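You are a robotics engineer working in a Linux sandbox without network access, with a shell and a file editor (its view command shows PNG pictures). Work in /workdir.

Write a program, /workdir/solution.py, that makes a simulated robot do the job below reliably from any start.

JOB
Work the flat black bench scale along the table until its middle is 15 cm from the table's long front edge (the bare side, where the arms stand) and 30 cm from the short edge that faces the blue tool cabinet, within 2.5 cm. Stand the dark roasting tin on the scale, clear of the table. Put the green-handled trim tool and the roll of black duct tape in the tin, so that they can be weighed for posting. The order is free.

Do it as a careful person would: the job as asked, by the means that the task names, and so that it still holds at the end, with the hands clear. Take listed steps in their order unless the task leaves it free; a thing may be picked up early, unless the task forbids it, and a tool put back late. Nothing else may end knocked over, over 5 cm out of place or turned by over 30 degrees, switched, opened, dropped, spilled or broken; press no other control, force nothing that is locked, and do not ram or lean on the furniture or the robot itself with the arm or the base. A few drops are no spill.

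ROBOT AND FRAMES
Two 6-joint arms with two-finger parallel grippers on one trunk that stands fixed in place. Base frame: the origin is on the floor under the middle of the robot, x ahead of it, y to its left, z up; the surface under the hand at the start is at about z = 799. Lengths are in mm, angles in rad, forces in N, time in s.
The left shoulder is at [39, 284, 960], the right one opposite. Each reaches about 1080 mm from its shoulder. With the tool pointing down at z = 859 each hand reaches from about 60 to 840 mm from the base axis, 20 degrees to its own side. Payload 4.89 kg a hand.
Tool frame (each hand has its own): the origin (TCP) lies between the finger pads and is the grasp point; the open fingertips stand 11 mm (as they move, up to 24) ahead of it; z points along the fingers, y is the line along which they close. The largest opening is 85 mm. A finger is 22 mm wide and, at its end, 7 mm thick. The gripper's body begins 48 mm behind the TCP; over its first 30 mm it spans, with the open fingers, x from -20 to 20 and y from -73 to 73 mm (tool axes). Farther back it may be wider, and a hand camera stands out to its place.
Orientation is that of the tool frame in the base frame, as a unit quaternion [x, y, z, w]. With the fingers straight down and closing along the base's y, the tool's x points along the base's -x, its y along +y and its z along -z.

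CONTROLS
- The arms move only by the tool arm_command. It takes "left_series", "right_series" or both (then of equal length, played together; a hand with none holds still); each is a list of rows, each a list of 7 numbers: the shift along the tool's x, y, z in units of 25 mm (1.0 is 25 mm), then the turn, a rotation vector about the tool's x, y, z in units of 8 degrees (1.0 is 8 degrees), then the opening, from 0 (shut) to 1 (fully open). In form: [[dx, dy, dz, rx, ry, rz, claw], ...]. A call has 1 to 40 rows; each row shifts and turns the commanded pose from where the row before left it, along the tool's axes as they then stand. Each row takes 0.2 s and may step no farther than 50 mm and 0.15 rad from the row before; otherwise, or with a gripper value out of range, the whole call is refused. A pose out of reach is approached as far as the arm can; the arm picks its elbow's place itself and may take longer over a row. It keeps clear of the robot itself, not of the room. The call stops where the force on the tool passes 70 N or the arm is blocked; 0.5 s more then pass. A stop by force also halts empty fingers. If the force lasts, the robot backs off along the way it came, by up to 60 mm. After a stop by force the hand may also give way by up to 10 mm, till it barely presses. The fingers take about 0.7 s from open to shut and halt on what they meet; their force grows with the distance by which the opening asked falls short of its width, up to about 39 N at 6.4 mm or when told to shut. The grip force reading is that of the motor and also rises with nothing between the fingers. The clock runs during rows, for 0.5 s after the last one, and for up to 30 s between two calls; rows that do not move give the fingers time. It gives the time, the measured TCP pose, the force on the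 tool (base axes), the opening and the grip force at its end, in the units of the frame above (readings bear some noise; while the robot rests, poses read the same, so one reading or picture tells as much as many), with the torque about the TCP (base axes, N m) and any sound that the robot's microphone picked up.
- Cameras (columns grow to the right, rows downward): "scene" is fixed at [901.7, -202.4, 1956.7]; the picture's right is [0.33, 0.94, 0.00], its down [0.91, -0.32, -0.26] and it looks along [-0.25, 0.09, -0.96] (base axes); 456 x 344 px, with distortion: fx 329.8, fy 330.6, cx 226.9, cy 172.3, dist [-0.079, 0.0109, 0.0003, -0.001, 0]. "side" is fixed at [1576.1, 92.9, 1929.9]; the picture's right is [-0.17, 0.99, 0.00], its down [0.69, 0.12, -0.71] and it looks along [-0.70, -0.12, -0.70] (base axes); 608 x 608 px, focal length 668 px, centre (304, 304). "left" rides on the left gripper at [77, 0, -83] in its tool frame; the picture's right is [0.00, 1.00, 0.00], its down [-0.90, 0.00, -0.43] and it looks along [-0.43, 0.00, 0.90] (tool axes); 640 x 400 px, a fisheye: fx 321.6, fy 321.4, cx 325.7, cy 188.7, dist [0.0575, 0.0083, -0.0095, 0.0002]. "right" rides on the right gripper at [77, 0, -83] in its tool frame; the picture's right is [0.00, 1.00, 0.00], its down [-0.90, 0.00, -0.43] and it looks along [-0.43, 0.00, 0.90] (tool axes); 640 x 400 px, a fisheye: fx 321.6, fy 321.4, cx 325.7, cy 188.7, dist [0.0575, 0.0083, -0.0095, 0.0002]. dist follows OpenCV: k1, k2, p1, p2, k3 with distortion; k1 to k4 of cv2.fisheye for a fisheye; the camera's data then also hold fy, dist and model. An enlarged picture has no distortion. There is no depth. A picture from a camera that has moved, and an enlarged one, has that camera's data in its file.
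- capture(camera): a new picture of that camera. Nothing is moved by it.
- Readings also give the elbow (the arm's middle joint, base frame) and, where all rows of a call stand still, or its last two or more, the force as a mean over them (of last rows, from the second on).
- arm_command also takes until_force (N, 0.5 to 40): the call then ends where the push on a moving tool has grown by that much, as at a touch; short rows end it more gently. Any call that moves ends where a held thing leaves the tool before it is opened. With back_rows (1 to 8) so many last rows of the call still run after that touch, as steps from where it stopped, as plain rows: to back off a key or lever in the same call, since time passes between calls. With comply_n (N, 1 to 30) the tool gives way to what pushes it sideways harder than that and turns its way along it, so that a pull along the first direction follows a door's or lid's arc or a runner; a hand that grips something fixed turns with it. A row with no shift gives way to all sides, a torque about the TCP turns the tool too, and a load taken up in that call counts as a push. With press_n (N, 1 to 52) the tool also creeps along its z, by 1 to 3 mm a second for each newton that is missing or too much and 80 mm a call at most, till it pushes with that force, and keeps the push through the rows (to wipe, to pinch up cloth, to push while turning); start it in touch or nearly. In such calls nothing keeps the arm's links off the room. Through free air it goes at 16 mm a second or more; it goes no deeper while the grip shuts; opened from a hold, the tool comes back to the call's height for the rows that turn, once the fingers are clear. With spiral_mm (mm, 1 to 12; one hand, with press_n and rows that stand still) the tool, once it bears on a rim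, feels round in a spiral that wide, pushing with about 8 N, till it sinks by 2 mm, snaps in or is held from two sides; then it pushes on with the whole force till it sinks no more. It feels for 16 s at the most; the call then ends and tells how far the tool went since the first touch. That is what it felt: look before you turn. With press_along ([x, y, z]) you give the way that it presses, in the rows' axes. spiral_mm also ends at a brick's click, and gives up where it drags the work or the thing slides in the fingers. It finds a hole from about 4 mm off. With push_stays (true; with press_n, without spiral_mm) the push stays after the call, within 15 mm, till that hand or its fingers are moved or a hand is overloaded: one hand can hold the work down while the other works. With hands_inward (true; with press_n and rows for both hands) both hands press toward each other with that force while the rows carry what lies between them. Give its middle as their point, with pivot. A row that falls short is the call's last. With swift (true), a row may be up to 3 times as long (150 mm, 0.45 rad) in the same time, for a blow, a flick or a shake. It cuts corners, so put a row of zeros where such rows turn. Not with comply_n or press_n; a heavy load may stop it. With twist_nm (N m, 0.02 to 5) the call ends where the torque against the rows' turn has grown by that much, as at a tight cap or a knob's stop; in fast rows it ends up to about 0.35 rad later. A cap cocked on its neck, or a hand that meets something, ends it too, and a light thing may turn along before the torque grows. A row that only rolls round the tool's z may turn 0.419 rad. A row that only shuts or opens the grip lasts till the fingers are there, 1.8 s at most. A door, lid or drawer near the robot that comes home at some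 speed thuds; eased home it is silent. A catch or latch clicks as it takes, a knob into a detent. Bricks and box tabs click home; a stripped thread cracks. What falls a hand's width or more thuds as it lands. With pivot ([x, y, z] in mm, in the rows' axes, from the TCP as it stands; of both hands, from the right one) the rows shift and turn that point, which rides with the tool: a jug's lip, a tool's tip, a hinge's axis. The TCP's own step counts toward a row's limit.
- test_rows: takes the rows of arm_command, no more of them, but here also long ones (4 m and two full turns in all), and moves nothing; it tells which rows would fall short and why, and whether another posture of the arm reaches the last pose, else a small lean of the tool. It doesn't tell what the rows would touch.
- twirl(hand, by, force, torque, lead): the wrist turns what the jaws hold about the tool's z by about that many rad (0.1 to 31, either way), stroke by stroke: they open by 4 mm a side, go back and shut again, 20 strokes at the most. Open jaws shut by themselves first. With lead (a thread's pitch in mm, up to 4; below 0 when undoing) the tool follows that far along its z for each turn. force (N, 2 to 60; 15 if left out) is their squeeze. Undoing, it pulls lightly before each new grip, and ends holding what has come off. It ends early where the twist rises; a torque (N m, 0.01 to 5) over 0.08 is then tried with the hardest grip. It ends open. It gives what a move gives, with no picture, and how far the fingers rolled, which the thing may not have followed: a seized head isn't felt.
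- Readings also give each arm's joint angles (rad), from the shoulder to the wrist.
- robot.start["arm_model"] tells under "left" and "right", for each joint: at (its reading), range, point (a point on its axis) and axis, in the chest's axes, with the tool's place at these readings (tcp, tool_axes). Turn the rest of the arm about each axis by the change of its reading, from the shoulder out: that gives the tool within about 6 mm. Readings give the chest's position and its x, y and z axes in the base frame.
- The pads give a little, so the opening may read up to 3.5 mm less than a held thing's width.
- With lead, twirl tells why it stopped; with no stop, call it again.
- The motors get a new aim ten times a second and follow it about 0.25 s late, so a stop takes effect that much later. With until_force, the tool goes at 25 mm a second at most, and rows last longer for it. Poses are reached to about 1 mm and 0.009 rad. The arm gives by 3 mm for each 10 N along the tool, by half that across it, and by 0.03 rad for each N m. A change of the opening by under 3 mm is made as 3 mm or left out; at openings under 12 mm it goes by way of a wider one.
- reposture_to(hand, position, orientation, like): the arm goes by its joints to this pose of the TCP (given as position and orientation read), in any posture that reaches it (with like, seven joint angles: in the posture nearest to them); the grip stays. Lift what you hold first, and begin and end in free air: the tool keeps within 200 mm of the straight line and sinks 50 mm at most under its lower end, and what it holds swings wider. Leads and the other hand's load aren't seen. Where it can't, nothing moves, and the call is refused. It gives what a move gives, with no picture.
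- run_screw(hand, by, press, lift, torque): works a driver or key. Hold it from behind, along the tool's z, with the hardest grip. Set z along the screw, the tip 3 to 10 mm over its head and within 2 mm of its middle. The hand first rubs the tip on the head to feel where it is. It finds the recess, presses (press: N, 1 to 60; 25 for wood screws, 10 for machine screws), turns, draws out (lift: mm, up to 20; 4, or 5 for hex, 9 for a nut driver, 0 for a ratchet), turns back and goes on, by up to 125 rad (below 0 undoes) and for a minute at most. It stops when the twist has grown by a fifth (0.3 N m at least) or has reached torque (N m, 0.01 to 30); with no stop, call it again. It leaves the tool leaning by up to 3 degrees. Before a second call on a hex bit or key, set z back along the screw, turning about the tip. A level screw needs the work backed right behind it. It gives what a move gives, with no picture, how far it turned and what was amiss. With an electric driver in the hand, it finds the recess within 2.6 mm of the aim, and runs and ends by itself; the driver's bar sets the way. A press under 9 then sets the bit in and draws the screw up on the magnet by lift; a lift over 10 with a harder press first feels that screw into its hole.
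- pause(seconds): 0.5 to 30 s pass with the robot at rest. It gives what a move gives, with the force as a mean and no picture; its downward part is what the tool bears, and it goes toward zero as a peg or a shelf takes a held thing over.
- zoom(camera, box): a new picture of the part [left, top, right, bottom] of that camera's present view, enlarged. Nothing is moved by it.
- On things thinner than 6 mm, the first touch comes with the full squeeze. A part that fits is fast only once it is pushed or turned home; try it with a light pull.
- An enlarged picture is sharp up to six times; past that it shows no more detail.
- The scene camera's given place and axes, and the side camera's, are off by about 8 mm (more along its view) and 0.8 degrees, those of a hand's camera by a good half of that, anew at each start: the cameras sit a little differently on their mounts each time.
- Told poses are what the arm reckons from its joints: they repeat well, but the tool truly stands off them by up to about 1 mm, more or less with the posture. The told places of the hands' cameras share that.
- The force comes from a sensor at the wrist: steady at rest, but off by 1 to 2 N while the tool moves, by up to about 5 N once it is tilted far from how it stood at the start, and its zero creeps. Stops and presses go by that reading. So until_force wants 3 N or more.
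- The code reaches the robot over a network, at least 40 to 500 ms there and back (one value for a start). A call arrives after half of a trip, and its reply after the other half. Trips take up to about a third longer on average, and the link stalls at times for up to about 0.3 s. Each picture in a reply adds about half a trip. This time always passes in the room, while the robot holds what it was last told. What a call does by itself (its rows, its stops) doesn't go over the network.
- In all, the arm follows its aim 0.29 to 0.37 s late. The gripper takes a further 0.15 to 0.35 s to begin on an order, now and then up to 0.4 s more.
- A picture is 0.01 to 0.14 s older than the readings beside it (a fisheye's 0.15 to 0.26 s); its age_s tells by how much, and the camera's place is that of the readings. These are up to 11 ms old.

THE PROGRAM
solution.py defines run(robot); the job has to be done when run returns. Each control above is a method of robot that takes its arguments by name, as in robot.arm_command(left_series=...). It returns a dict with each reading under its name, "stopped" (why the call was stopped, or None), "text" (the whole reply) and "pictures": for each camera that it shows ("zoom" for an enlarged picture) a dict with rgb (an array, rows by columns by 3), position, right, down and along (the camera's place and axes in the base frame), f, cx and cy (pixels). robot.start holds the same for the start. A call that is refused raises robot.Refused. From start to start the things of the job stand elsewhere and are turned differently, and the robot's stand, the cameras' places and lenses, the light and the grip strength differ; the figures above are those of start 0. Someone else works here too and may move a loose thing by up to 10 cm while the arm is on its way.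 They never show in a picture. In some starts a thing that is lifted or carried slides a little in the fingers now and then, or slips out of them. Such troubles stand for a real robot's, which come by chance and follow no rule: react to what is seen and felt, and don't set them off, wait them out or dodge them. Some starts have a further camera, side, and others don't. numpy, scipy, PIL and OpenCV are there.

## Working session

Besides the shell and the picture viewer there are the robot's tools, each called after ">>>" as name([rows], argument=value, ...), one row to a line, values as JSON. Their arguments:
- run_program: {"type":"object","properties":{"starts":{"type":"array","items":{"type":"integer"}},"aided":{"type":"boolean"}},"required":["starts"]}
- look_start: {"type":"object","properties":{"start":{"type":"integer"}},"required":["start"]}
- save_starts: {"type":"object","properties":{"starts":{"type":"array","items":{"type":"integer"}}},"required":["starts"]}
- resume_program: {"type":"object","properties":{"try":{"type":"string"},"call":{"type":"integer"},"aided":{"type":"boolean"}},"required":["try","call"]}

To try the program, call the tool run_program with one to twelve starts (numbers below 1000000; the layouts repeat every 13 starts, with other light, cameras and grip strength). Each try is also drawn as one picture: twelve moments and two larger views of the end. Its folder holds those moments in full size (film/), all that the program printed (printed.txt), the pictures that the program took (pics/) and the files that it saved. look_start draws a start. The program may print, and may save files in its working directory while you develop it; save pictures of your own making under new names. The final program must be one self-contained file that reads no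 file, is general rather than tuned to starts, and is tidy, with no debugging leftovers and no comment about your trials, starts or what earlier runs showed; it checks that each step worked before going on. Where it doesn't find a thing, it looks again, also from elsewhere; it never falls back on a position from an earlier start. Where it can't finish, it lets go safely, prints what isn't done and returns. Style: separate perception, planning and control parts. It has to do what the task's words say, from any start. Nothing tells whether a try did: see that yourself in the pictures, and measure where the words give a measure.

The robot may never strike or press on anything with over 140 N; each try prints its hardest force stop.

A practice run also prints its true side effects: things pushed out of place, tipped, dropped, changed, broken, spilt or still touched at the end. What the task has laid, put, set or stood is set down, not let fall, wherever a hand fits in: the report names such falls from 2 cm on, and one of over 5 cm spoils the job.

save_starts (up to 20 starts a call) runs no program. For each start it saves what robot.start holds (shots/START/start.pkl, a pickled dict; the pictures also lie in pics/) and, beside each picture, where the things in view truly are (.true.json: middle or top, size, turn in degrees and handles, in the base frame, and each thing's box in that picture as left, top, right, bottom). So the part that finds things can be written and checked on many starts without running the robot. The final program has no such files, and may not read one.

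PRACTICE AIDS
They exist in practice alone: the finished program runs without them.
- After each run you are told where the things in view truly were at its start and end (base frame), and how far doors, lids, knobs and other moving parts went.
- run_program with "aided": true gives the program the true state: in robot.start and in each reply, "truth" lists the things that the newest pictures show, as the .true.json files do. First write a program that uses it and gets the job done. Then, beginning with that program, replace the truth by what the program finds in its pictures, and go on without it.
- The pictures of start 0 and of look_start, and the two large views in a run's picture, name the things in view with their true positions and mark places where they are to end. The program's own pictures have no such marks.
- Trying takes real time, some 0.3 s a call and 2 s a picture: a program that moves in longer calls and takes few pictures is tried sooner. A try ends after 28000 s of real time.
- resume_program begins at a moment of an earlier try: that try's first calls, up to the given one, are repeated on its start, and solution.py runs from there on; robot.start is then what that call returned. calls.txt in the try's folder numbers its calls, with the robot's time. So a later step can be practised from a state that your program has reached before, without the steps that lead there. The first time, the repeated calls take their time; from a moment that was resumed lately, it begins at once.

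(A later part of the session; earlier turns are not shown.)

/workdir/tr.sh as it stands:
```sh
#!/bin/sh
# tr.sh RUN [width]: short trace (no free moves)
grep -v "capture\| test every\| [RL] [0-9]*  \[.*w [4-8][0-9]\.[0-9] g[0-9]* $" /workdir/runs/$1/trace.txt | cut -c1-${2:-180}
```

```bash
cd /workdir && cat src/p6_job.py; cat src/x_dev.py
```

```text
# ======================================================================================================
# Looking: where the things are
# ======================================================================================================

GOOD_FIT, LIGHT_TOUCH = 0.72, 4.0
LOOK_DISTANCE = {SCALE: 370.0, TIN: 400.0, TAPE: 290.0, TOOL: 300.0}


def other(hand):
    return HANDS[1 - HANDS.index(hand)]


def below(view):
    """The place that the view is about."""
    return view.camera.p + view.camera.R[:, 2] * 150


class Lookout:
    """Moves the hands' cameras about and keeps what they have shown."""

    def __init__(self, arms):
        self.arms, self.known = arms, {}
        self.mounts = {hand: np.zeros(6) for hand in HANDS}
        self.table = NOMINAL_SURFACE

    def travel(self, hand, target):
        self.arms.travel(hand, target, self.table + TRAVEL_HEIGHT)

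    def park(self, hand):
        self.travel(hand, PARKED[hand])

    def look(self, hand, target=None):
        if target is not None:
            self.travel(hand, target)
        return self.arms.picture(hand, self.mounts[hand])

    def survey(self):
        """Feel the table's height, calibrate both cameras on the mat's pattern, and find the corner and the things."""
        views = {}
        for hand in HANDS:
            self.park(other(hand))
            views[hand] = [self.look(hand, target) for target in SURVEY[hand]]
        if not any(self.spot(SCALE, view, below(view), 420) for view in views["right"][:2]):
            self.locate(SCALE, "right")
        self.find_corner(views["right"][0])
        self.touch_table()
        for hand in HANDS:
            self.mounts[hand] = calibrate_mount(views[hand], self.table + MAT_THICKNESS)
            for view in views[hand]:
                view.remount(self.mounts[hand])
        self.find_corner(views["right"][0])
        for shape, hand in ((TIN, "left"), (TOOL, "left"), (TAPE, "right")):
            ordered = views[hand][:2] if shape is TIN else views[hand][1::-1]
            any(self.spot(shape, view, below(view), 420) for view in ordered)

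    def touch_table(self):
        spot = hand_pose(self.known[CORNER].to_world(TOUCH_SPOT) + UP * fingertip_reach(FULL_OPENING), 0)
        self.travel("right", spot.moved(UP * 45))
        if self.arms.feel({"right": spot.moved(-UP * 40)}, LIGHT_TOUCH) < 3:
            raise Setback("the table's top is not to be felt")
        self.table = self.arms.pose("right").p[2] - fingertip_reach(FULL_OPENING)

    def find_corner(self, view):
        """Find the corner before the scale and to its right; the one behind the scale is only the mat's."""
        middle = at_height(self.known[SCALE].p - (350, 450, 0), self.table)
        for aim in ((300, 100, 0), (200, -50, 0), (400, 200, 0), (150, 200, 0), None):
            sighting = search(CORNER, view, middle, 300)
            if sighting.fit > GOOD_FIT and sighting.seen > 0.6:
                self.known[CORNER] = sighting.pose.levelled().at_height(self.table)
                return
            if aim is not None:
                view = self.look("right", viewpoint("right", middle + aim, -20 * DEG, 430))
        raise Setback("the table's corner is not to be seen")

    def covers(self, shape):
        """What is known to stand on or over the shape."""
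        over = {SCALE: (TIN,), TIN: (TAPE,), TOOL: (TAPE,)}.get(shape, ()) if shape in self.known else ()
        return [(thing, self.known[thing]) for thing in over
                if thing in self.known and flat_distance(self.known[thing].p, self.known[shape].p) < 220]

    def ground(self, shape, place):
        """The height of what the shape would stand on at this place."""
        def over(thing, half, radius):
            return thing in self.known and distance_outside(self.known[thing].to_local(place), half, radius) < 0

        if shape in (TAPE, TOOL) and over(TIN, TIN_HALF, TIN_CORNER):
            return self.ground(TIN, self.known[TIN].p) + TIN_FLOOR
        if shape is not SCALE and over(SCALE, SCALE_HALF, SCALE_CORNER):
            return self.table + SCALE_HEIGHT
        return self.table + (MAT_THICKNESS if shape in (TAPE, TOOL) else 0.0)

    def spot(self, shape, view, place, reach):
        """Search this view for the shape within reach of the place, and note its pose."""
        covers = self.covers(shape)
        view, ground = view.behind(covers), self.ground(shape, place)
        sighting = search(shape, view, at_height(place, ground + shape.height), reach)
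        place = sighting.pose.p
        if self.ground(shape, place) != ground:
            sighting = search(shape, view, at_height(place, self.ground(shape, place) + shape.height), 30)
        found = sighting.fit > GOOD_FIT and sighting.seen > 0.6
        if found or (covers and sighting.fit > 0.8 and sighting.seen > 0.22):
            self.known[shape] = sighting.pose
            return True
        return False

    def spot_near(self, shape, view):
        """Search the view round the shape's last known place, first closely and then widely."""
        return any(self.spot(shape, view, self.known[shape].p, reach) for reach in (30, 190))

    def look_near(self, shape, hand):
        """Look at the shape's last known place from up to three sides; gives the view that shows it, or None."""
        self.park(other(hand))
        for yaw, farther in ((0, 1.0), (60 * DEG, 1.2), (-60 * DEG, 1.2)):
            view = self.look(hand, viewpoint(hand, self.known[shape].p, yaw, LOOK_DISTANCE[shape] * farther))
            if self.spot_near(shape, view):
                return view
        return None

    def locate(self, shape, hand):
        """Find the shape anew with this hand's camera, going over the whole table if need be; gives the view."""
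        view = self.look_near(shape, hand) if shape in self.known else None
        start = self.known[shape].p if shape in self.known else ARM_BASE[hand]
        for place in [] if view else sorted(SWEEP, key=lambda place: flat_distance(place, start)):
            nearer = "left" if place[1] > 0 else "right"
            self.park(other(nearer))
            wide = self.look(nearer, viewpoint(nearer, at_height(place, self.table), 0, 430))
            if self.spot(shape, wide, below(wide), 350):
                view = self.look_near(shape, hand)
                if view:
                    break
        if not view:
            raise Setback(f"the {shape.name} is not to be seen")
        return view

    def confirm(self, shape, view, pose, tolerance):
        """The pose as this close, partial view shows it, provided that the thing is still there."""
        sighting = refine(shape, view, pose, 6, CHECKED)
        if sighting.fit < 0.5 or sighting.seen < 0.12 or flat_distance(sighting.pose.p, pose.p) > tolerance:
            raise Setback(f"the {shape.name} is no longer where it was seen")
        return sighting.pose


# ======================================================================================================
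# The job
# ======================================================================================================

@dataclass
class Handling:
    """The fingers' opening round a thing, the widths that mean it is held, and the force that sets it down."""
    opening: float
    held_widths: tuple
    touch: float


HANDLING = {TIN: Handling(46.0, (4.0, 24.0), 6.5), TOOL: Handling(48.0, (22.0, 40.0), 4.0),
            TAPE: Handling(44.0, (14.0, 28.0), 5.5)}
PUSH_LIMIT, PUSH_TOLERANCE, KEEP_TOLERANCE = 30.0, 7.0, GOAL_TOLERANCE - 6.0
MOST_TRIES = {SCALE: 14, TIN: 9, TOOL: 6, TAPE: 6}
AIMS = {SCALE: "the scale at its place", TIN: "the tin on the scale",
        TOOL: "the trim tool in the tin", TAPE: "the tape in the tin"}


@dataclass
class Load:
    """A thing's pose in the frame of each hand that holds it, and the point over which to put it down if need be."""
    shape: Shape
    grips: dict
    refuge: np.ndarray = None

    @property
    def hand(self):
        return next(iter(self.grips))


class Job:
    def __init__(self, robot):
        self.arms = Arms(robot)
        self.lookout = Lookout(self.arms)
        self.known = self.lookout.known
        self.load = Load(TIN, {})
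        self.undone = list(AIMS)
        self.tries, self.blocked = Counter(), set()

    @property
    def goal(self):
        return self.known[CORNER].to_world((*GOAL_FROM_CORNER, 0))

    def run(self):
        try:
            self.lookout.survey()
            self.work()
        except Setback as setback:
            print(f"Stopped: {setback}.")
        finally:
            self.withdraw()
            print("Not done: " + "; ".join(AIMS[shape] for shape in self.undone) + "." if self.undone else "Done.")

    def work(self):
        """Look at what is done, do the next part, and so on until all is done or out of tries."""
        while True:
            self.inspect()
            remaining = [shape for shape in self.undone if self.tries[shape] < MOST_TRIES[shape]]
            if not remaining or (TIN in self.undone and remaining[0] in (TOOL, TAPE)):
                return
            self.tries[remaining[0]] += 1
            try:
                {SCALE: self.move_scale, TIN: self.stand_tin, TOOL: self.stow_tool, TAPE: self.stow_tape}[remaining[0]]()
            except Setback as setback:
                print(f"Looking again: {setback}.")
                self.let_go()

    def tin_by_scale(self):
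        return (TIN in self.known and SCALE in self.known
                and flat_distance(self.known[TIN].p, self.known[SCALE].p) < 200)

    def inspect(self):
        """Look over the scale and all that should be on it, and note what is not done."""
        lookout, known, done = self.lookout, self.known, set()
        view = lookout.locate(TIN, "right") if self.tin_by_scale() else None
        if view is None or not lookout.spot_near(SCALE, view):
            lookout.locate(SCALE, "right")
        begun = self.tin_by_scale() or self.tries[SCALE] > MOST_TRIES[SCALE] // 2
        if flat_distance(known[SCALE].p, self.goal) < (KEEP_TOLERANCE if begun else PUSH_TOLERANCE):
            done.add(SCALE)
        if view and stands_on(known[TIN], known[SCALE]):
            done.add(TIN)
        for shape in (TAPE, TOOL):
            if view and shape in known and flat_distance(known[shape].p, known[TIN].p) < 200:
                seen = lookout.spot_near(shape, view) or lookout.look_near(shape, "right")
                if seen and lies_in(shape, known[shape], known[TIN]):
                    done.add(shape)
        self.undone = [shape for shape in AIMS if shape not in done]

    # ---- the steps

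    def move_scale(self):
        """Give the scale one push toward its place, or first get the tin out of the way."""
        arms, scale, corner = self.arms, self.known[SCALE].levelled(), self.known[CORNER]
        if TIN in self.known and crowds(self.known[TIN], scale):
            aside = corner.to_world((TIN_STAGE[0], corner.to_local(scale.p)[1] + 440, TIN_HEIGHT))
            self.move_tin(Pose.level(aside, self.known[TIN].yaw), Pose.level(aside, self.known[TIN].yaw))
            return
        push = self.choose(SCALE, plan_pushes(scale, corner, self.goal))
        arms.grip(["right"], FULL_OPENING)
        self.approach(SCALE, "right", push, scale)
        travel = push.route[0].p - scale.p
        short = arms.feel({"right": arms.pose("right").moved(travel)}, PUSH_LIMIT)
        self.known[SCALE] = scale.moved(travel - unit(travel) * (short + PUSH_GAP))
        clear = arms.pose("right").moved(-unit(travel) * PUSH_GAP)
        arms.move({"right": clear}, {"right": hover(clear, self.lookout.table)}, pace=CAREFUL)

    def stand_tin(self):
        scale = self.known[SCALE].levelled().at_height(self.lookout.table + SCALE_HEIGHT)
        stage = Pose.level(self.known[CORNER].to_world(TIN_STAGE) + UP * TIN_HEIGHT, scale.yaw)
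        self.move_tin(scale @ Pose.level(TIN_ON_SCALE), stage)

    def move_tin(self, seat, stopover):
        """Carry the tin to its seat if both hands can; else slide it to the stopover."""
        lookout = self.lookout
        lookout.locate(TIN, "left")
        tin = self.known[TIN]
        transfer = self.pick(TIN, plan_lift(tin, seat, lookout.table) + plan_slide(tin, stopover))
        self.carry(transfer.route[:-1])
        if self.tin_by_scale():
            lookout.confirm(SCALE, lookout.look("right").behind([(TIN, self.held())]), self.known[SCALE], 6)
        if not -9 < self.lower(transfer.route[-1].p[2]) < 20:
            raise Setback("the tin did not come to rest where it should")
        self.release()

    def stow_tool(self):
        view, tin = self.lookout.locate(TOOL, "left"), self.known[TIN].levelled()
        tape = None if TAPE in self.undone else self.known[TAPE]
        transfer = self.pick(TOOL, plan_tool(self.known[TOOL], view, tin, tape, self.known[CORNER]))
        self.load.refuge = at_height(self.known[CORNER].to_world(TOOL_REFUGE), self.load.refuge[2])
        self.stow(transfer, 10)

    def stow_tape(self):
        view, tin = self.lookout.locate(TAPE, "right"), self.known[TIN].levelled()
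        tool = tool_seats(tin, None)[0] if TOOL in self.undone else self.known[TOOL]
        transfer = self.pick(TAPE, plan_tape(self.known[TAPE], view.behind([(TAPE, self.known[TAPE])]), tin, tool))
        self.stow(transfer, 12 if tape_seat(tin, tool)[1] > 3 else 20)

    def stow(self, transfer, allowance):
        """Bring what is held over the tin and lower it in; let go only if it comes to rest near the tin's floor."""
        shape, planned_for = self.load.shape, self.known[TIN].levelled()
        self.carry(transfer.route[:1])
        self.measure()
        self.carry(transfer.route[1:-1])
        view = self.measure().behind([(shape, self.held())])
        tin = self.lookout.confirm(TIN, view, planned_for, 8).levelled().at_height(planned_for.p[2])
        over, seat = (tin @ planned_for.inverse() @ pose for pose in transfer.route[-2:])
        for _ in range(3):
            self.carry([over])
            self.lower(seat.p[2])
            self.measure()
            if -9 < self.held().p[2] - seat.p[2] < allowance:
                self.release()
                return
            self.carry([self.held().at_height(over.p[2])])
            self.measure()
        raise Setback(f"the {shape.name} did not come to rest in the tin")

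    # ---- taking, carrying and setting down

    def choose(self, shape, plans):
        """The first plan that the arms can follow and that has not been found blocked."""
        tested = 0
        for plan in sorted(plans, key=lambda plan: (shape, plan.label) in self.blocked):
            stations = [{hand: pose} for hand, grasp in plan.grasps.items()
                        for pose in (hover(grasp, self.lookout.table), grasp)] + list(map(plan.hands_for, plan.route))
            if tested < 60 and all(wrist_allows(hand, [s[hand] for s in stations if hand in s]) for hand in plan.grasps):
                tested += 1
                if self.arms.can_reach(stations):
                    return plan
        raise Setback(f"the {shape.name} is out of reach")

    def approach(self, shape, hand, plan, pose):
        """Feel the hand down to the thing, checking before and after that it is at about this pose; gives the pose."""
        arms, lookout = self.arms, self.lookout
        seen = lookout.confirm(shape, lookout.look(hand, hover(plan.hands_for(pose)[hand], lookout.table)), pose, 8)
        pose = pose.moved(at_height(seen.p - pose.p, 0))
        target = plan.hands_for(pose)[hand]
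        arms.move({hand: hover(target, lookout.table)}, pace=SLOW)
        short = arms.feel({hand: target}, LIGHT_TOUCH)
        lookout.confirm(shape, lookout.look(hand), pose, 4)
        if short > 4:
            self.blocked.add((shape, plan.label))
            raise Setback(f"something is in the fingers' way beside the {shape.name}")
        return pose

    def pick(self, shape, plans):
        """Take hold of the thing by the best plan that can be followed; gives that plan."""
        arms, handling, transfer = self.arms, HANDLING[shape], self.choose(shape, plans)
        self.load, pose = Load(shape, {}), transfer.thing
        arms.grip(transfer.grasps, handling.opening)
        for hand in transfer.grasps:
            pose = self.approach(shape, hand, transfer, pose)
            arms.grip([hand], 0.0)
            if not handling.held_widths[0] < arms.width(hand) < handling.held_widths[1]:
                arms.grip([hand], handling.opening)
                raise Setback(f"the fingers did not close on the {shape.name}")
            self.load.grips[hand] = arms.pose(hand).inverse() @ pose
        self.load.refuge = transfer.route[0].p
        return transfer

    def held(self):
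        return self.arms.pose(self.load.hand) @ self.load.grips[self.load.hand]

    def check_hold(self):
        """Note where the load is, and raise a setback if it has left the fingers of a hand."""
        load = self.load
        self.known[load.shape] = self.held()
        empty = [hand for hand in load.grips if self.arms.width(hand) < HANDLING[load.shape].held_widths[0]]
        if empty:
            load.grips, load.refuge = {hand: grip for hand, grip in load.grips.items() if hand not in empty}, None
            raise Setback(f"the {load.shape.name} slipped out of the fingers")

    def carry(self, poses):
        stations = [{hand: pose @ grip.inverse() for hand, grip in self.load.grips.items()} for pose in poses]
        try:
            self.arms.move(*stations, pace=CAREFUL)
        finally:
            self.check_hold()

    def measure(self):
        """See how the load sits in the fingers now; gives the view."""
        load, view = self.load, self.lookout.look(self.load.hand)
        self.check_hold()
        hand = self.arms.pose(load.hand)
        sighting = search_held(load.shape, view, hand, self.held())
        if sighting.fit > 0.55 and sighting.seen > 0.3:
            load.grips[load.hand] = hand.inverse() @ sighting.pose
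        if self.held().tilt > 30 * DEG:
            raise Setback(f"the {load.shape.name} hangs askew")
        return view

    def lower(self, height):
        """Lower the load straight down until it bears; gives how far above the expected height that is."""
        descent = UP * (height - 12 - self.held().p[2])
        self.arms.feel({hand: self.arms.pose(hand).moved(descent) for hand in self.load.grips},
                       HANDLING[self.load.shape].touch)
        self.check_hold()
        return self.held().p[2] - height

    def release(self):
        load, hands = self.load, list(self.load.grips)
        self.known[load.shape] = self.held().levelled()
        load.grips = {}
        self.arms.grip(hands, HANDLING[load.shape].opening)
        self.arms.move({hand: hover(self.arms.pose(hand), self.lookout.table) for hand in hands}, pace=SLOW)

    def let_go(self):
        """Put down whatever is still held: at its refuge, or else where it is."""
        shape = self.load.shape

        def go_to_refuge():
            if self.load.refuge is not None:
                self.carry([self.held().at_height(self.load.refuge[2]), Pose.level(self.load.refuge, self.held().yaw)])

        def go_down():
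            self.lower(self.lookout.ground(shape, self.held().p) + shape.height)

        for step in (go_to_refuge, go_down, self.release):
            try:
                if self.load.grips:
                    step()
            except Setback as setback:
                print(f"While putting the {shape.name} down: {setback}.")

    def withdraw(self):
        """Let go and take both hands away from the work."""
        for action in (self.let_go, lambda: self.lookout.park("left"), lambda: self.lookout.park("right")):
            try:
                action()
            except Setback as setback:
                print(f"While withdrawing: {setback}.")


def run(robot):
    Job(robot).run()


# ---------------- dev only ----------------
import pickle as _pickle, traceback as _tb
_T = []
_REC = []
_TRUTH = {}
_NOW = [0.0]
def _log(*a):
    _T.append('%6.1f ' % _NOW[0] + ' '.join(str(x) for x in a))
def _f(p):
    return '(%.1f %.1f %.1f y%.1f t%.1f)' % (*p.p, math.degrees(p.yaw), math.degrees(p.tilt))
_NAMES = {'scale': 'bench scale', 'tin': 'roasting tin', 'tape': 'duct tape roll', 'trim tool': 'trim clip tool'}
def _tr(shape):
    t = _TRUTH.get(_NAMES.get(shape.name))
    return '' if not t else 'TRUE %s y%s t%s z%s' % (t['centre'], t['yaw'], t['tilt'], t['foot_top_z'])
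class _Proxy:
    def __init__(s, r):
        s._r = r; s.start = r.start; s.Refused = r.Refused
        _REC.append(('start', {}, {k: v for k, v in r.start.items() if k != 'pictures'}))
    def __getattr__(s, name):
        def call(**kw):
            try:
                r = getattr(s._r, name)(**kw)
            except s.Refused as e:
                _REC.append((name, kw, str(e))); _log('#%d' % (len(_REC) - 1), name, 'REFUSED', e); raise
            _REC.append((name, kw, r)); _NOW[0] = r.get('t', _NOW[0])
            for t in r.get('truth') or []: _TRUTH[t['name']] = t
            n = '#%d' % (len(_REC) - 1)
            if name == 'arm_command':
                for h in [h for h in HANDS if h + '_series' in kw]:
                    p = Pose(np.array(r[h + '_position']), Rotation.from_quat(r[h + '_orientation']).as_matrix())
                    y, l = yaw_and_lean(p)
                    _log(n, h[0].upper(), len(kw[h + '_series']), 'uf%s' % kw['until_force'] if 'until_force' in kw else '', r[h + '_position'], 'y%.0f l%.0f' % (math.degrees(y), math.degrees(np.linalg.norm(l))), 'F', r[h + '_force'], 'T', r[h + '_ft_torque'], 'w', r[h + '_width'], 'g%.0f' % r[h + '_finger_force'], (r['stopped'] or '')[:60])
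            elif name == 'test_rows':
                _log(n, 'test', r['text'][:130].replace('\n', ' '))
            elif name == 'capture':
                _log(n, 'capture', kw['camera'])
            return r
        return call
_search, _held, _confirm, _cal = search, search_held, Lookout.confirm, calibrate_mount
_SEEN = []
def _note(kind, shape, view, s):
    _log('   ', kind, shape.name, _f(s.pose), 'fit %.2f seen %.2f' % (s.fit, s.seen), _tr(shape))
    _SEEN.append(dict(call=len(_REC) - 1, kind=kind, shape=shape.name, lens=view.lens, cam=(view.camera.p, view.camera.R), hidden=np.packbits(view.hidden), pose=(s.pose.p, s.pose.R), fit=s.fit, seen=s.seen))
def search(shape, view, middle, reach):
    s = _search(shape, view, middle, reach); _note('search%d' % reach, shape, view, s); return s
def search_held(shape, view, hand, expected):
    s = _held(shape, view, hand, expected); _note('held', shape, view, s)
    d = expected.inverse() @ s.pose
    _log('        moved in hand', np.round(d.p, 1), np.round(np.degrees(Rotation.from_matrix(d.R).as_rotvec()), 1)); return s
def _confirm2(self, shape, view, pose, tolerance):
    s = refine(shape, view, pose, 6, CHECKED); _note('confirm d%.1f' % flat_distance(s.pose.p, pose.p), shape, view, s)
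    return _confirm(self, shape, view, pose, tolerance)
Lookout.confirm = _confirm2
def calibrate_mount(views, surface):
    m = _cal(views, surface); _log('    mount', views[0].own, np.round(m[:3], 1), np.round(np.degrees(m[3:]), 2), round(surface, 1)); return m
_print = print
def print(*a):
    _log('PRINT', *a); _print(*a)
_run = run
def run(robot):
    try:
        _run(_Proxy(robot))
    except Exception:
        _log(_tb.format_exc()); _print(_tb.format_exc()[-800:])
    finally:
        open('trace.txt', 'w').write('\n'.join(_T) + '\n')
        _pickle.dump((_REC, _SEEN), open('rec.pkl', 'wb'))
```

```bash
cd /workdir && ./tr.sh 011_start11 190
```

```text
  45.6     search420 scale (470.0 -84.3 806.5 y25.2 t0.6) fit 0.93 seen 0.95 TRUE [469.0, -90.0, 806.0] y-65.0 t0 z[797.0, 815.0]
  45.6     search300 table's corner (281.5 -543.8 799.3 y0.7 t0.4) fit 1.00 seen 1.00 
  54.9 #28 R 29 uf4.0 [361.0, -452.8, 808.2] y0 l0 F [0.9, -0.5, 0.8] T [0.06, 0.07, 0.02] w 85.3 g0 stopped in row 18 (right hand): the force on the tool change
  54.9     mount left [-4.  -3.7 -2.2] [ 0.08  0.07 -0.05] 800.3
  54.9     mount right [-1.4  1.5 -5.7] [ 0.12 -0.11  0.38] 800.3
  54.9     search300 table's corner (279.0 -547.2 797.6 y0.3 t0.4) fit 1.00 seen 1.00 
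  54.9     search420 tin (425.9 349.8 847.6 y99.7 t0.3) fit 0.95 seen 1.00 TRUE [426.0, 349.0, 822.0] y10.0 t0 z[797.0, 847.0]
  54.9     search420 trim tool (683.6 267.3 815.7 y31.3 t0.1) fit 0.98 seen 1.00 TRUE [736.0, 298.0, 813.0] y-90.0 t2 z[794.0, 832.0]
  54.9     search420 tape (840.9 -398.1 851.7 y-0.0 t0.5) fit 1.00 seen 1.00 TRUE [843.0, -399.0, 824.0] y-90.0 t0 z[800.0, 849.0]
  62.9     search30 scale (468.4 -89.0 814.1 y25.0 t0.2) fit 0.90 seen 1.00 TRUE [469.0, -90.0, 806.0] y-65.0 t0 z[797.0, 815.0]
  66.6     confirm d0.4 scale (468.7 -89.3 814.2 y25.4 t0.1) fit 0.70 seen 0.32 TRUE [469.0, -90.0, 806.0] y-65.0 t0 z[797.0, 815.0]
  74.8 #37 R 31 uf4.0 [585.8, -34.7, 814.0] y25 l0 F [-0.1, -0.5, 0.0] T [0.09, -0.01, 0.03] w 85.3 g0 
  76.0     confirm d0.3 scale (468.6 -89.0 814.1 y25.1 t0.0) fit 0.35 seen 0.27 TRUE [419.0, -70.0, 806.0] y-64.0 t0 z[797.0, 815.0]
  76.0 PRINT Looking again: the scale is no longer where it was seen.
  79.8     search30 scale (451.1 -53.5 814.2 y-154.5 t0.2) fit 0.52 seen 1.00 TRUE [419.0, -70.0, 806.0] y-64.0 t0 z[797.0, 815.0]
  79.8     search190 scale (418.2 -69.1 813.9 y25.5 t0.1) fit 1.00 seen 0.85 TRUE [419.0, -70.0, 806.0] y-64.0 t0 z[797.0, 815.0]
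  85.8     confirm d1.3 scale (418.2 -70.4 815.0 y25.6 t0.2) fit 0.97 seen 0.51 TRUE [419.0, -70.0, 806.0] y-64.0 t0 z[797.0, 815.0]
  94.0 #48 R 31 uf4.0 [373.3, 23.5, 813.7] y116 l0 F [0.0, -0.4, 0.5] T [0.04, 0.01, 0.03] w 85.3 g0 
  95.2     confirm d1.0 scale (417.5 -71.1 815.4 y25.5 t0.3) fit 0.98 seen 0.42 TRUE [419.0, -70.0, 806.0] y-64.0 t0 z[797.0, 815.0]
 102.8 #51 R 33 uf30.0 [415.6, -65.2, 814.4] y115 l0 F [-1.6, 3.1, 1.6] T [0.06, 0.01, 0.0] w 85.3 g0 
 109.8     search30 scale (456.4 -150.8 813.8 y25.6 t0.2) fit 0.92 seen 1.00 TRUE [457.0, -152.0, 806.0] y-64.0 t0 z[797.0, 815.0]
 113.5     confirm d0.3 scale (456.2 -150.8 814.0 y25.7 t0.1) fit 0.83 seen 0.32 TRUE [457.0, -152.0, 806.0] y-64.0 t0 z[797.0, 815.0]
 121.7 #61 R 31 uf4.0 [573.0, -95.0, 814.9] y26 l0 F [0.1, -0.2, 0.1] T [0.03, 0.02, 0.0] w 85.3 g0 
 122.8     confirm d0.3 scale (456.0 -151.0 814.4 y26.0 t0.2) fit 0.98 seen 0.27 TRUE [457.0, -152.0, 806.0] y-64.0 t0 z[797.0, 815.0]
 129.1 #64 R 26 uf30.0 [504.9, -128.0, 815.4] y26 l0 F [3.4, 0.5, 0.5] T [0.09, 0.13, -0.04] w 85.3 g0 
 134.0     search30 scale (395.2 -180.2 813.9 y25.8 t0.1) fit 0.96 seen 1.00 TRUE [396.0, -181.0, 806.0] y-64.0 t0 z[797.0, 815.0]
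 139.7     confirm d1.3 scale (395.7 -181.3 814.7 y25.8 t0.2) fit 0.99 seen 0.51 TRUE [396.0, -181.0, 806.0] y-64.0 t0 z[797.0, 815.0]
 148.2 #74 R 32 uf4.0 [351.2, -87.1, 814.4] y116 l0 F [0.7, -0.6, -0.1] T [0.06, 0.07, 0.02] w 85.3 g0 
 149.3     confirm d0.9 scale (395.0 -181.9 815.2 y25.8 t0.3) fit 0.92 seen 0.42 TRUE [396.0, -181.0, 806.0] y-64.0 t0 z[797.0, 815.0]
 156.0 #77 R 28 uf30.0 [385.5, -160.3, 814.8] y116 l0 F [-1.0, 3.0, 0.3] T [-0.02, -0.01, -0.01] w 85.3 g0 
 162.9     search30 scale (426.8 -245.3 813.7 y25.9 t0.1) fit 1.00 seen 1.00 TRUE [427.0, -247.0, 806.0] y-64.0 t0 z[797.0, 815.0]
 169.9     search30 tin (425.8 349.6 847.9 y99.6 t0.3) fit 0.96 seen 1.00 TRUE [426.0, 349.0, 822.0] y10.0 t0 z[797.0, 847.0]
 175.5     confirm d1.0 tin (425.5 350.5 847.9 y99.7 t0.2) fit 0.86 seen 0.49 TRUE [426.0, 349.0, 822.0] y10.0 t0 z[797.0, 847.0]
 182.5 #92 L 25 uf4.0 [410.5, 441.1, 834.3] y10 l14 F [0.4, 0.0, 0.6] T [0.03, 0.03, -0.02] w 46.4 g0 
 183.6     confirm d0.1 tin (425.5 350.4 847.6 y99.3 t0.3) fit 0.71 seen 0.31 TRUE [426.0, 349.0, 822.0] y10.0 t0 z[797.0, 847.0]
 186.2 #95 L 1  [410.4, 440.9, 834.2] y10 l15 F [-0.4, -0.2, 0.5] T [-0.37, -0.05, -0.01] w 11.5 g39 
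 194.4 #96 L 33  [502.0, 193.6, 832.5] y-64 l15 F [0.6, 0.1, -0.2] T [0.12, -0.17, 0.06] w 10.5 g38 
 195.9 #97 L 4 uf6.5 [502.8, 194.4, 829.9] y-64 l15 F [0.0, 0.1, 0.8] T [-0.26, 0.11, 0.16] w 10.5 g38 stopped in row 4 (left hand): the force on the tool changed 
 208.6     search30 scale (426.7 -245.6 813.8 y25.9 t0.1) fit 1.00 seen 1.00 TRUE [427.0, -247.0, 806.0] y-64.0 t0 z[797.0, 815.0]
 216.7     search30 tin (422.6 154.2 847.4 y26.7 t0.3) fit 0.97 seen 0.95 TRUE [423.0, 153.0, 822.0] y-63.0 t0 z[797.0, 847.0]
 222.8     confirm d1.2 tin (423.6 154.8 847.6 y26.5 t0.3) fit 0.79 seen 0.63 TRUE [423.0, 153.0, 822.0] y-63.0 t0 z[797.0, 847.0]
 230.0 #114 L 26 uf4.0 [465.6, 276.6, 834.4] y-63 l14 F [0.2, 0.8, 0.5] T [-0.09, -0.01, 0.0] w 46.0 g0 
 231.2     confirm d0.8 tin (424.2 154.3 846.6 y26.7 t0.7) fit 0.65 seen 0.51 TRUE [423.0, 153.0, 822.0] y-63.0 t0 z[797.0, 847.0]
 233.0 #117 L 1  [465.4, 276.5, 834.2] y-63 l14 F [-0.4, -0.5, 0.1] T [-0.14, 0.22, -0.08] w 11.5 g40 
 238.5     confirm d0.6 tin (423.2 155.3 847.2 y26.6 t0.4) fit 0.86 seen 0.44 TRUE [424.0, 154.0, 822.0] y-64.0 t0 z[797.0, 847.0]
 245.7 #122 R 26 uf4.0 [381.7, 33.7, 833.9] y-63 l14 F [0.6, 0.0, 0.3] T [-0.03, 0.07, -0.02] w 46.4 g0 
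 246.9     confirm d0.2 tin (423.4 155.1 846.8 y26.7 t0.3) fit 0.78 seen 0.33 TRUE [424.0, 154.0, 822.0] y-64.0 t0 z[797.0, 847.0]
 248.8 #125 R 1  [382.2, 34.1, 833.7] y-63 l15 F [1.4, 0.0, -0.1] T [0.3, -0.31, -0.13] w 11.5 g39 
 253.2 #126 L 18  [492.6, -113.8, 873.8] y-64 l15 F [1.3, 1.0, -2.8] T [-0.27, 0.2, 0.03] w 11.1 g40 
 253.2 #126 R 18  [407.5, -355.3, 878.7] y-64 l14 F [-0.5, -1.0, -3.4] T [0.23, -0.08, 0.11] w 10.5 g38 
 254.3     confirm d0.8 scale (427.0 -244.9 813.9 y25.9 t0.2) fit 1.00 seen 0.29 TRUE [427.0, -247.0, 806.0] y-64.0 t0 z[797.0, 815.0]
 257.4 #129 L 12 uf6.5 [492.7, -113.7, 851.7] y-64 l15 F [0.7, 0.4, -2.1] T [-0.19, 0.19, 0.01] w 12.0 g39 stopped in row 11 (left hand): the force on the tool changed
 257.4 #129 R 12 uf6.5 [408.3, -355.4, 854.6] y-64 l15 F [0.4, -0.7, -3.6] T [0.17, -0.07, 0.02] w 10.5 g38 stopped in row 11 (left hand): the force on the tool changed
 270.1     search30 tin (444.3 -238.0 865.6 y24.9 t0.6) fit 0.89 seen 0.94 TRUE [445.0, -239.0, 840.0] y-65.0 t0 z[815.0, 865.0]
 270.1     search30 scale (426.9 -245.5 815.5 y25.8 t0.0) fit 1.00 seen 0.31 TRUE [427.0, -247.0, 806.0] y-64.0 t0 z[797.0, 815.0]
 277.6     search30 trim tool (683.5 267.4 816.2 y31.5 t0.1) fit 0.97 seen 0.81 TRUE [736.0, 298.0, 813.0] y-90.0 t2 z[794.0, 832.0]
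 283.1     confirm d0.4 trim tool (683.9 267.5 816.2 y31.5 t0.1) fit 0.92 seen 1.00 TRUE [736.0, 298.0, 813.0] y-90.0 t2 z[794.0, 832.0]
 290.5 #146 L 27 uf4.0 [686.8, 269.6, 825.8] y32 l0 F [0.7, 0.4, 0.3] T [-0.05, 0.06, 0.0] w 49.1 g0 
 291.7     confirm d0.1 trim tool (683.8 267.4 816.4 y31.6 t0.2) fit 0.86 seen 0.73 TRUE [736.0, 298.0, 813.0] y-90.0 t2 z[794.0, 832.0]
 293.6 #149 L 1  [686.8, 269.6, 826.1] y32 l0 F [-0.3, -0.2, 1.2] T [0.06, -0.03, -0.01] w 33.6 g41 
 295.2 #150 L 4  [686.5, 269.7, 918.7] y32 l0 F [-0.1, 0.0, -1.7] T [-0.01, -0.04, -0.02] w 33.6 g41 
 296.3     held trim tool (682.6 268.4 909.5 y31.2 t2.5) fit 0.87 seen 0.68 TRUE [736.0, 298.0, 906.0] y-91.0 t2 z[886.0, 925.0]
 296.3         moved in hand [-0.2  1.2  0.5] [ 0.9  2.4 -0.4]
 305.0 #153 L 37  [407.7, -191.1, 917.4] y-79 l3 F [0.5, 0.4, -1.3] T [-0.06, 0.07, 0.0] w 33.6 g41 
 306.1     held trim tool (407.6 -186.1 907.8 y-79.5 t0.3) fit 0.86 seen 0.68 TRUE [417.0, -248.0, 907.0] y159.0 t1 z[889.0, 925.0]
 306.1         moved in hand [-1.2 -0.1 -0.3] [ 0.6 -0.   0.2]
 306.1     confirm d2.1 tin (446.4 -237.8 865.7 y25.1 t0.0) fit 0.86 seen 0.51 TRUE [445.0, -239.0, 840.0] y-65.0 t0 z[815.0, 865.0]
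 308.0 #156 L 1  [408.7, -191.4, 918.6] y-80 l3 F [-0.3, 0.3, -1.8] T [-0.04, -0.05, -0.01] w 33.6 g41 
 313.9 #157 L 29 uf4.0 [407.7, -192.6, 845.9] y-80 l3 F [-0.5, 0.6, 0.7] T [-0.09, -0.07, 0.01] w 33.6 g40 stopped in row 27 (left hand): the force on the tool changed
 315.1     held trim tool (407.3 -187.7 835.6 y-80.1 t0.5) fit 0.85 seen 0.69 TRUE [416.0, -250.0, 835.0] y158.0 t1 z[817.0, 853.0]
 315.1         moved in hand [-0.2 -0.1 -0.4] [0.2 0.2 0.1]
 327.5     search30 tin (444.4 -238.1 865.3 y25.0 t0.5) fit 0.89 seen 0.94 TRUE [445.0, -239.0, 840.0] y-65.0 t0 z[815.0, 865.0]
 327.5     search30 scale (426.9 -245.4 815.1 y25.8 t0.0) fit 1.00 seen 0.32 TRUE [427.0, -247.0, 806.0] y-64.0 t0 z[797.0, 815.0]
 327.5     search30 trim tool (405.1 -188.3 834.9 y-80.4 t0.2) fit 0.93 seen 1.00 TRUE [416.0, -250.0, 832.0] y158.0 t2 z[813.0, 851.0]
 332.8     search30 tape (841.8 -398.0 850.6 y-0.0 t0.1) fit 1.00 seen 1.00 TRUE [843.0, -399.0, 824.0] y-90.0 t0 z[800.0, 849.0]
 339.2     confirm d0.4 tape (842.2 -398.2 850.3 y165.0 t0.1) fit 0.97 seen 0.79 TRUE [843.0, -399.0, 824.0] y-90.0 t0 z[800.0, 849.0]
 345.9 #175 R 23 uf4.0 [795.9, -385.9, 840.6] y75 l0 F [0.5, -0.7, 0.1] T [0.09, 0.09, 0.02] w 43.3 g0 
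 347.0     confirm d0.4 tape (842.4 -397.9 850.4 y165.0 t0.1) fit 0.85 seen 0.64 TRUE [843.0, -399.0, 824.0] y-90.0 t0 z[800.0, 849.0]
 348.9 #178 R 1  [795.8, -385.9, 840.7] y75 l0 F [-0.7, -1.0, 0.4] T [0.08, -0.06, -0.03] w 21.2 g40 
 350.4 #179 R 4  [794.7, -386.1, 932.0] y75 l0 F [0.2, -0.8, -3.7] T [0.14, 0.17, -0.02] w 21.2 g41 
 351.6     held tape (838.1 -396.9 942.0 y165.1 t1.2) fit 0.86 seen 0.51 TRUE [840.0, -398.0, 916.0] y-89.0 t0 z[891.0, 940.0]
 351.6         moved in hand [ 3.1 -0.5  0.3] [ 1.1  0.8 -0. ]
 355.6 #182 R 14  [476.4, -246.9, 932.1] y15 l2 F [0.1, -0.4, -3.3] T [0.22, 0.04, -0.02] w 21.2 g41 
 356.8     held tape (487.3 -289.3 942.1 y105.2 t0.7) fit 0.86 seen 0.51 TRUE [489.0, -292.0, 916.0] y-149.0 t1 z[890.0, 942.0]
 356.8         moved in hand [1.1 1.3 0. ] [ 0.9 -0.3  0.1]
 356.8     confirm d0.6 tin (444.8 -237.6 865.3 y24.6 t0.1) fit 0.92 seen 0.36 TRUE [445.0, -239.0, 840.0] y-65.0 t0 z[815.0, 865.0]
 358.2 #185 R 1  [478.6, -246.9, 932.2] y15 l2 F [0.5, -0.8, -2.9] T [0.25, 0.1, -0.03] w 21.2 g41 
 364.1 #186 R 29 uf5.5 [478.8, -245.9, 861.9] y15 l2 F [0.4, -0.7, -2.6] T [0.21, 0.11, -0.04] w 21.2 g40 stopped in row 26 (right hand): the force on the tool change
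 365.3     held tape (488.9 -288.7 872.4 y104.6 t0.2) fit 0.90 seen 0.51 TRUE [491.0, -291.0, 845.0] y-150.0 t2 z[819.0, 872.0]
 365.3         moved in hand [-0.2  0.1  0.8] [ 0.1  0.2 -0.1]
 372.2     search30 tin (444.6 -238.1 865.5 y25.0 t0.5) fit 0.91 seen 0.94 TRUE [445.0, -239.0, 840.0] y-65.0 t0 z[815.0, 865.0]
 372.2     search30 scale (427.0 -245.3 815.2 y25.8 t0.0) fit 1.00 seen 0.32 TRUE [427.0, -247.0, 806.0] y-64.0 t0 z[797.0, 815.0]
 372.2     search30 tape (489.4 -289.2 873.2 y0.0 t0.6) fit 1.00 seen 1.00 TRUE [492.0, -291.0, 843.0] y-149.0 t0 z[819.0, 868.0]
 372.2     search30 trim tool (405.2 -188.0 834.7 y-80.5 t0.3) fit 0.92 seen 0.93 TRUE [416.0, -250.0, 832.0] y158.0 t2 z[813.0, 851.0]
 376.4 PRINT Done.
```

```bash
cd /workdir && grep -n "#12[6-9]\|#13[0-4]" runs/011_start11/trace.txt | cut -c1-200; ./tr.sh 011_start1 175 | sed -n '8,200p' | grep -v "scale"
```

```text
129: 253.2 #126 L 18  [492.6, -113.8, 873.8] y-64 l15 F [1.3, 1.0, -2.8] T [-0.27, 0.2, 0.03] w 11.1 g40 
130: 253.2 #126 R 18  [407.5, -355.3, 878.7] y-64 l14 F [-0.5, -1.0, -3.4] T [0.23, -0.08, 0.11] w 10.5 g38 
131: 254.3 #128 capture right
133: 257.4 #129 L 12 uf6.5 [492.7, -113.7, 851.7] y-64 l15 F [0.7, 0.4, -2.1] T [-0.19, 0.19, 0.01] w 12.0 g39 stopped in row 11 (left hand): the force on the tool changed
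134: 257.4 #129 R 12 uf6.5 [408.3, -355.4, 854.6] y-64 l15 F [0.4, -0.7, -3.6] T [0.17, -0.07, 0.02] w 10.5 g38 stopped in row 11 (left hand): the force on the tool changed
135: 259.0 #130 L 1  [492.6, -113.7, 851.7] y-64 l14 F [0.7, 0.2, -0.1] T [-0.02, 0.11, -0.02] w 46.4 g0 
136: 259.0 #130 R 1  [408.3, -355.5, 854.8] y-64 l14 F [0.4, -0.5, 0.0] T [0.05, 0.05, -0.03] w 46.4 g0 
137: 261.8 #131 L 6  [505.0, -108.2, 907.3] y-64 l14 F [-0.4, 0.2, 0.0] T [-0.02, -0.04, -0.03] w 46.4 g0 
138: 261.8 #131 R 6  [396.3, -361.8, 906.8] y-64 l14 F [0.9, -0.1, 0.0] T [-0.01, 0.1, -0.01] w 46.4 g0 
139: 266.0 #132 L 17  [401.7, 559.8, 1152.2] y0 l0 F [0.2, 0.2, -0.2] T [-0.02, -0.02, -0.01] w 46.4 g0 
140: 268.9 #133 R 11  [418.5, -235.1, 1167.5] y-0 l0 F [0.6, -1.2, -0.3] T [0.16, 0.06, -0.03] w 46.4 g0 
  60.9     search420 trim tool (733.8 216.6 815.7 y31.2 t0.4) fit 0.95 seen 1.00 TRUE [786.0, 248.0, 813.0] y-90.0 t2 z[794.0, 832.0]
  60.9     search420 tape (854.3 -465.8 850.9 y0.0 t0.5) fit 1.00 seen 1.00 TRUE [857.0, -466.0, 824.0] y85.0 t0 z[800.0, 849.0]
  85.1 #37 R 32 uf4.0 [442.0, -40.3, 814.3] y115 l0 F [0.0, -0.3, 0.3] T [0.03, 0.0, 0.02] w 85.2 g0 
  92.6 #40 R 23 uf30.0 [470.2, -100.8, 814.9] y115 l0 F [-1.3, 2.7, 0.7] T [0.03, -0.01, 0.05] w 85.2 g1 
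 113.9 #50 R 32 uf4.0 [627.2, -133.2, 813.5] y25 l0 F [0.0, -0.2, 0.2] T [0.03, -0.02, 0.01] w 85.2 g0 
 122.4 #53 R 28 uf30.0 [553.5, -167.5, 814.3] y25 l0 F [2.6, 1.1, -0.5] T [0.03, 0.05, 0.01] w 85.2 g0 
 143.6 #63 R 31 uf4.0 [398.9, -126.7, 813.2] y115 l0 F [-0.3, 0.2, 0.0] T [-0.02, -0.04, 0.03] w 85.2 g0 
 152.9 #66 R 32 uf30.0 [439.0, -213.0, 813.8] y115 l0 F [-1.9, 2.7, 0.9] T [-0.06, -0.08, -0.01] w 85.2 g0 
 167.7     search30 tin (497.5 254.2 846.8 y20.0 t0.5) fit 0.95 seen 1.00 TRUE [498.0, 254.0, 822.0] y110.0 t0 z[797.0, 847.0]
 175.4     confirm d0.9 tin (498.4 253.9 846.8 y20.1 t0.6) fit 0.84 seen 0.62 TRUE [498.0, 254.0, 822.0] y110.0 t0 z[797.0, 847.0]
 183.3 #81 L 26 uf4.0 [554.5, 369.9, 833.6] y-70 l14 F [-0.2, 1.1, 0.2] T [-0.15, -0.02, 0.05] w 46.5 g0 
 184.7     confirm d0.2 tin (498.4 253.7 846.0 y20.3 t1.0) fit 0.82 seen 0.45 TRUE [498.0, 254.0, 822.0] y110.0 t0 z[797.0, 847.0]
 187.0 #84 L 1  [554.3, 369.8, 833.5] y-70 l14 F [0.4, 1.2, 0.1] T [-0.22, 0.19, 0.12] w 11.2 g20 
 193.5     confirm d2.1 tin (496.3 253.3 846.5 y19.9 t0.4) fit 0.76 seen 0.45 TRUE [498.0, 254.0, 822.0] y110.0 t0 z[797.0, 847.0]
 201.4 #89 R 26 uf4.0 [440.6, 137.5, 833.9] y-70 l14 F [0.6, 0.4, -0.2] T [-0.05, 0.03, 0.0] w 46.0 g0 
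 202.8     confirm d0.5 tin (496.7 253.2 846.4 y20.0 t0.1) fit 0.61 seen 0.32 TRUE [498.0, 254.0, 822.0] y110.0 t0 z[797.0, 847.0]
 205.2 #92 R 1  [441.0, 137.8, 834.0] y-70 l14 F [2.4, 2.4, 0.3] T [-0.11, 0.01, -0.1] w 11.5 g21 
 211.2 #93 L 24  [549.4, -169.6, 876.0] y-66 l14 F [-1.6, 1.6, -3.6] T [-0.12, -0.06, -0.27] w 10.5 g19 
 211.2 #93 R 24  [457.2, -410.4, 876.9] y-65 l14 F [1.8, 0.4, -2.9] T [0.14, -0.07, -0.06] w 10.8 g22 
 216.2 #96 L 13 uf6.5 [549.7, -169.4, 851.3] y-65 l14 F [-0.7, 1.0, -3.3] T [-0.05, -0.02, -0.18] w 10.5 g19 stopped in row 11 (right hand): the force on the tool change
 216.2 #96 R 13 uf6.5 [457.8, -410.4, 852.2] y-66 l14 F [1.4, 0.4, -2.4] T [-0.02, 0.05, -0.04] w 11.2 g22 stopped in row 11 (right hand): the force on the tool change
 229.9     search30 tin (502.3 -290.5 865.2 y24.4 t0.5) fit 0.90 seen 0.97 TRUE [504.0, -291.0, 840.0] y114.0 t0 z[815.0, 865.0]
 239.1     search30 trim tool (733.7 216.7 816.4 y31.6 t0.1) fit 0.98 seen 0.81 TRUE [786.0, 248.0, 813.0] y-90.0 t2 z[794.0, 832.0]
 245.9     confirm d0.5 trim tool (733.6 216.1 816.4 y31.5 t0.1) fit 0.94 seen 1.00 TRUE [786.0, 248.0, 813.0] y-90.0 t2 z[794.0, 832.0]
 254.1 #113 L 27 uf4.0 [713.6, 203.0, 825.4] y31 l0 F [-0.2, 0.9, -0.1] T [-0.14, -0.03, 0.01] w 46.5 g0 
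 255.4     confirm d0.3 trim tool (733.3 216.1 816.7 y31.5 t0.1) fit 0.88 seen 0.58 TRUE [786.0, 248.0, 813.0] y-90.0 t2 z[794.0, 832.0]
 257.8 #116 L 1  [713.6, 202.9, 825.6] y32 l0 F [-0.4, 0.1, 0.5] T [-0.03, -0.03, 0.02] w 34.0 g22 
 259.6 #117 L 4  [713.5, 204.5, 917.7] y32 l0 F [-0.7, 0.9, -1.0] T [-0.16, -0.06, -0.02] w 34.0 g22 
 261.0     held trim tool (732.8 216.5 907.7 y32.4 t3.4) fit 0.97 seen 0.50 TRUE [786.0, 249.0, 905.0] y-89.0 t2 z[885.0, 924.0]
 261.0         moved in hand [-1.1 -0.7 -0.3] [0.9 3.3 0.9]
 264.6 #120 L 37  [610.7, 170.0, 917.5] y-17 l1 F [0.1, 0.5, 0.3] T [-0.07, 0.03, 0.0] w 0.0 g18 stopped in row 10 (left hand): the held thing left the tool;
 264.6 PRINT Looking again: the trim tool slipped out of the fingers.
 267.9 #121 L 12  [399.4, 559.6, 1149.6] y0 l0 F [-0.4, 0.2, 0.2] T [-0.01, -0.05, 0.0] w 0.0 g18 
 272.1     search30 tin (502.3 -290.7 865.5 y24.4 t0.5) fit 0.90 seen 0.95 TRUE [504.0, -291.0, 840.0] y114.0 t0 z[815.0, 865.0]
 279.9 #126 L 11  [628.6, 165.2, 1112.4] y-0 l0 F [0.0, 0.5, 0.0] T [-0.07, 0.01, 0.01] w 0.0 g18 
 281.3     search30 trim tool (647.5 158.1 815.4 y-14.5 t0.3) fit 1.00 seen 0.95 TRUE [706.0, 142.0, 813.0] y-136.0 t2 z[794.0, 832.0]
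 288.7     confirm d0.1 trim tool (647.5 158.0 815.5 y-14.5 t0.3) fit 0.97 seen 1.00 TRUE [706.0, 142.0, 813.0] y-136.0 t2 z[794.0, 832.0]
 296.9 #135 L 27 uf4.0 [665.2, 153.8, 825.8] y-14 l0 F [0.1, 0.8, 1.0] T [-0.12, 0.02, 0.0] w 48.0 g0 
 298.2     confirm d0.3 trim tool (647.6 157.7 815.6 y-14.5 t0.3) fit 0.88 seen 0.77 TRUE [706.0, 142.0, 813.0] y-136.0 t2 z[794.0, 832.0]
 300.4 #138 L 1  [665.3, 153.8, 825.9] y-14 l0 F [0.2, 0.3, 0.8] T [-0.05, 0.03, 0.01] w 32.5 g22 
 302.2 #139 L 4  [665.1, 153.9, 919.5] y-14 l0 F [-0.2, 0.6, -0.9] T [-0.1, -0.04, -0.01] w 32.5 g22 
 303.5     held trim tool (647.4 157.7 909.3 y-14.5 t2.5) fit 0.86 seen 0.65 TRUE [706.0, 142.0, 906.0] y-136.0 t2 z[887.0, 926.0]
 303.5         moved in hand [ 0.3 -0.2  0.5] [ 0.7  2.5 -0.1]
 311.0 #142 L 28  [467.0, -255.3, 920.6] y-81 l3 F [-0.3, 0.9, -0.8] T [-0.15, -0.01, 0.0] w 32.5 g22 
 312.3     held trim tool (463.3 -236.5 907.7 y-80.5 t3.0) fit 0.79 seen 0.65 TRUE [472.0, -297.0, 910.0] y158.0 t3 z[887.0, 932.0]
 312.3         moved in hand [-1.5 -0.1 -2.2] [ 1.4 -2.4  0.3]
 312.3     confirm d2.5 tin (504.8 -290.8 865.6 y24.4 t0.1) fit 0.79 seen 0.43 TRUE [504.0, -291.0, 840.0] y114.0 t0 z[815.0, 865.0]
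 314.4 #145 L 1  [471.3, -258.5, 920.7] y-81 l2 F [-0.3, 0.5, -0.6] T [-0.12, -0.02, 0.0] w 32.5 g22 
 320.5 #146 L 29 uf4.0 [470.7, -258.0, 847.4] y-81 l2 F [-0.3, 0.0, 0.2] T [-0.02, -0.01, 0.01] w 32.5 g22 stopped in row 26 (left hand): the force on the tool changed
 321.9     held trim tool (466.9 -238.8 835.5 y-81.1 t0.9) fit 0.80 seen 0.66 TRUE [475.0, -299.0, 833.0] y157.0 t2 z[814.0, 853.0]
 321.9         moved in hand [-0.   0.3  0.1] [-0.1  0.6 -0.1]
 335.7     search30 tin (502.2 -290.7 865.3 y24.4 t0.5) fit 0.90 seen 0.96 TRUE [504.0, -291.0, 840.0] y114.0 t0 z[815.0, 865.0]
 335.7     search30 trim tool (463.6 -238.8 834.3 y-81.1 t0.2) fit 0.92 seen 1.00 TRUE [475.0, -300.0, 832.0] y157.0 t2 z[813.0, 851.0]
 341.5     search30 tape (855.2 -466.1 850.7 y-0.0 t0.1) fit 1.00 seen 1.00 TRUE [857.0, -466.0, 824.0] y85.0 t0 z[800.0, 849.0]
 348.4     confirm d0.5 tape (855.5 -466.5 850.4 y150.0 t0.1) fit 0.90 seen 0.81 TRUE [857.0, -466.0, 824.0] y85.0 t0 z[800.0, 849.0]
 355.8 #164 R 23 uf4.0 [813.8, -442.8, 840.2] y60 l0 F [-0.1, -0.3, 0.7] T [0.07, 0.01, 0.02] w 45.5 g0 
 357.1     confirm d1.0 tape (855.8 -465.5 850.5 y150.0 t0.1) fit 0.77 seen 0.65 TRUE [857.0, -466.0, 824.0] y85.0 t0 z[800.0, 849.0]
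 360.1 #167 R 1  [813.6, -442.8, 840.4] y60 l0 F [-1.3, 0.3, 2.7] T [0.1, 0.23, 0.02] w 21.5 g22 
 361.9 #168 R 4  [813.5, -442.9, 931.1] y60 l0 F [0.1, -0.1, -3.1] T [0.09, 0.12, 0.04] w 21.5 g22 
 363.2     held tape (852.3 -466.2 942.0 y150.0 t1.2) fit 0.86 seen 0.53 TRUE [856.0, -467.0, 915.0] y83.0 t0 z[890.0, 940.0]
 363.2         moved in hand [2.9 1.3 0.6] [ 1.2  0.8 -0. ]
 367.6 #171 R 13  [535.0, -298.2, 931.4] y15 l2 F [0.8, -0.5, -2.9] T [0.23, 0.13, 0.01] w 21.5 g22 
 369.0     held tape (545.8 -344.0 938.2 y105.0 t0.6) fit 0.85 seen 0.51 TRUE [549.0, -345.0, 911.0] y37.0 t2 z[885.0, 938.0]
 369.0         moved in hand [-0.8  0.3 -3.5] [ 0.8 -0.7 -0. ]
 369.0     confirm d0.4 tin (502.6 -290.5 865.6 y24.0 t0.1) fit 0.91 seen 0.37 TRUE [504.0, -291.0, 840.0] y114.0 t0 z[815.0, 865.0]
 371.1 #174 R 1  [536.0, -297.8, 935.1] y15 l2 F [0.2, -0.3, -3.1] T [0.19, 0.04, 0.01] w 21.5 g22 
 377.4 #175 R 29 uf5.5 [535.4, -296.8, 862.4] y15 l2 F [0.5, -0.2, -1.7] T [0.14, 0.06, 0.03] w 21.5 g22 stopped in row 27 (right hand): the force on the tool change
 378.8     held tape (546.6 -341.4 870.5 y104.6 t1.9) fit 0.87 seen 0.52 TRUE [549.0, -343.0, 844.0] y36.0 t0 z[819.0, 868.0]
 378.8         moved in hand [ 0.2 -1.1  0.7] [1.4 0.7 0. ]
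 386.9     search30 tin (502.3 -290.6 865.4 y24.4 t0.4) fit 0.91 seen 0.95 TRUE [504.0, -291.0, 840.0] y114.0 t0 z[815.0, 865.0]
 386.9     search30 tape (545.6 -342.5 872.9 y0.0 t0.7) fit 1.00 seen 1.00 TRUE [549.0, -343.0, 843.0] y36.0 t0 z[819.0, 868.0]
 386.9     search30 trim tool (463.6 -238.7 834.2 y-81.1 t0.2) fit 0.90 seen 0.89 TRUE [475.0, -300.0, 832.0] y157.0 t2 z[813.0, 851.0]
 391.3 PRINT Done.
```

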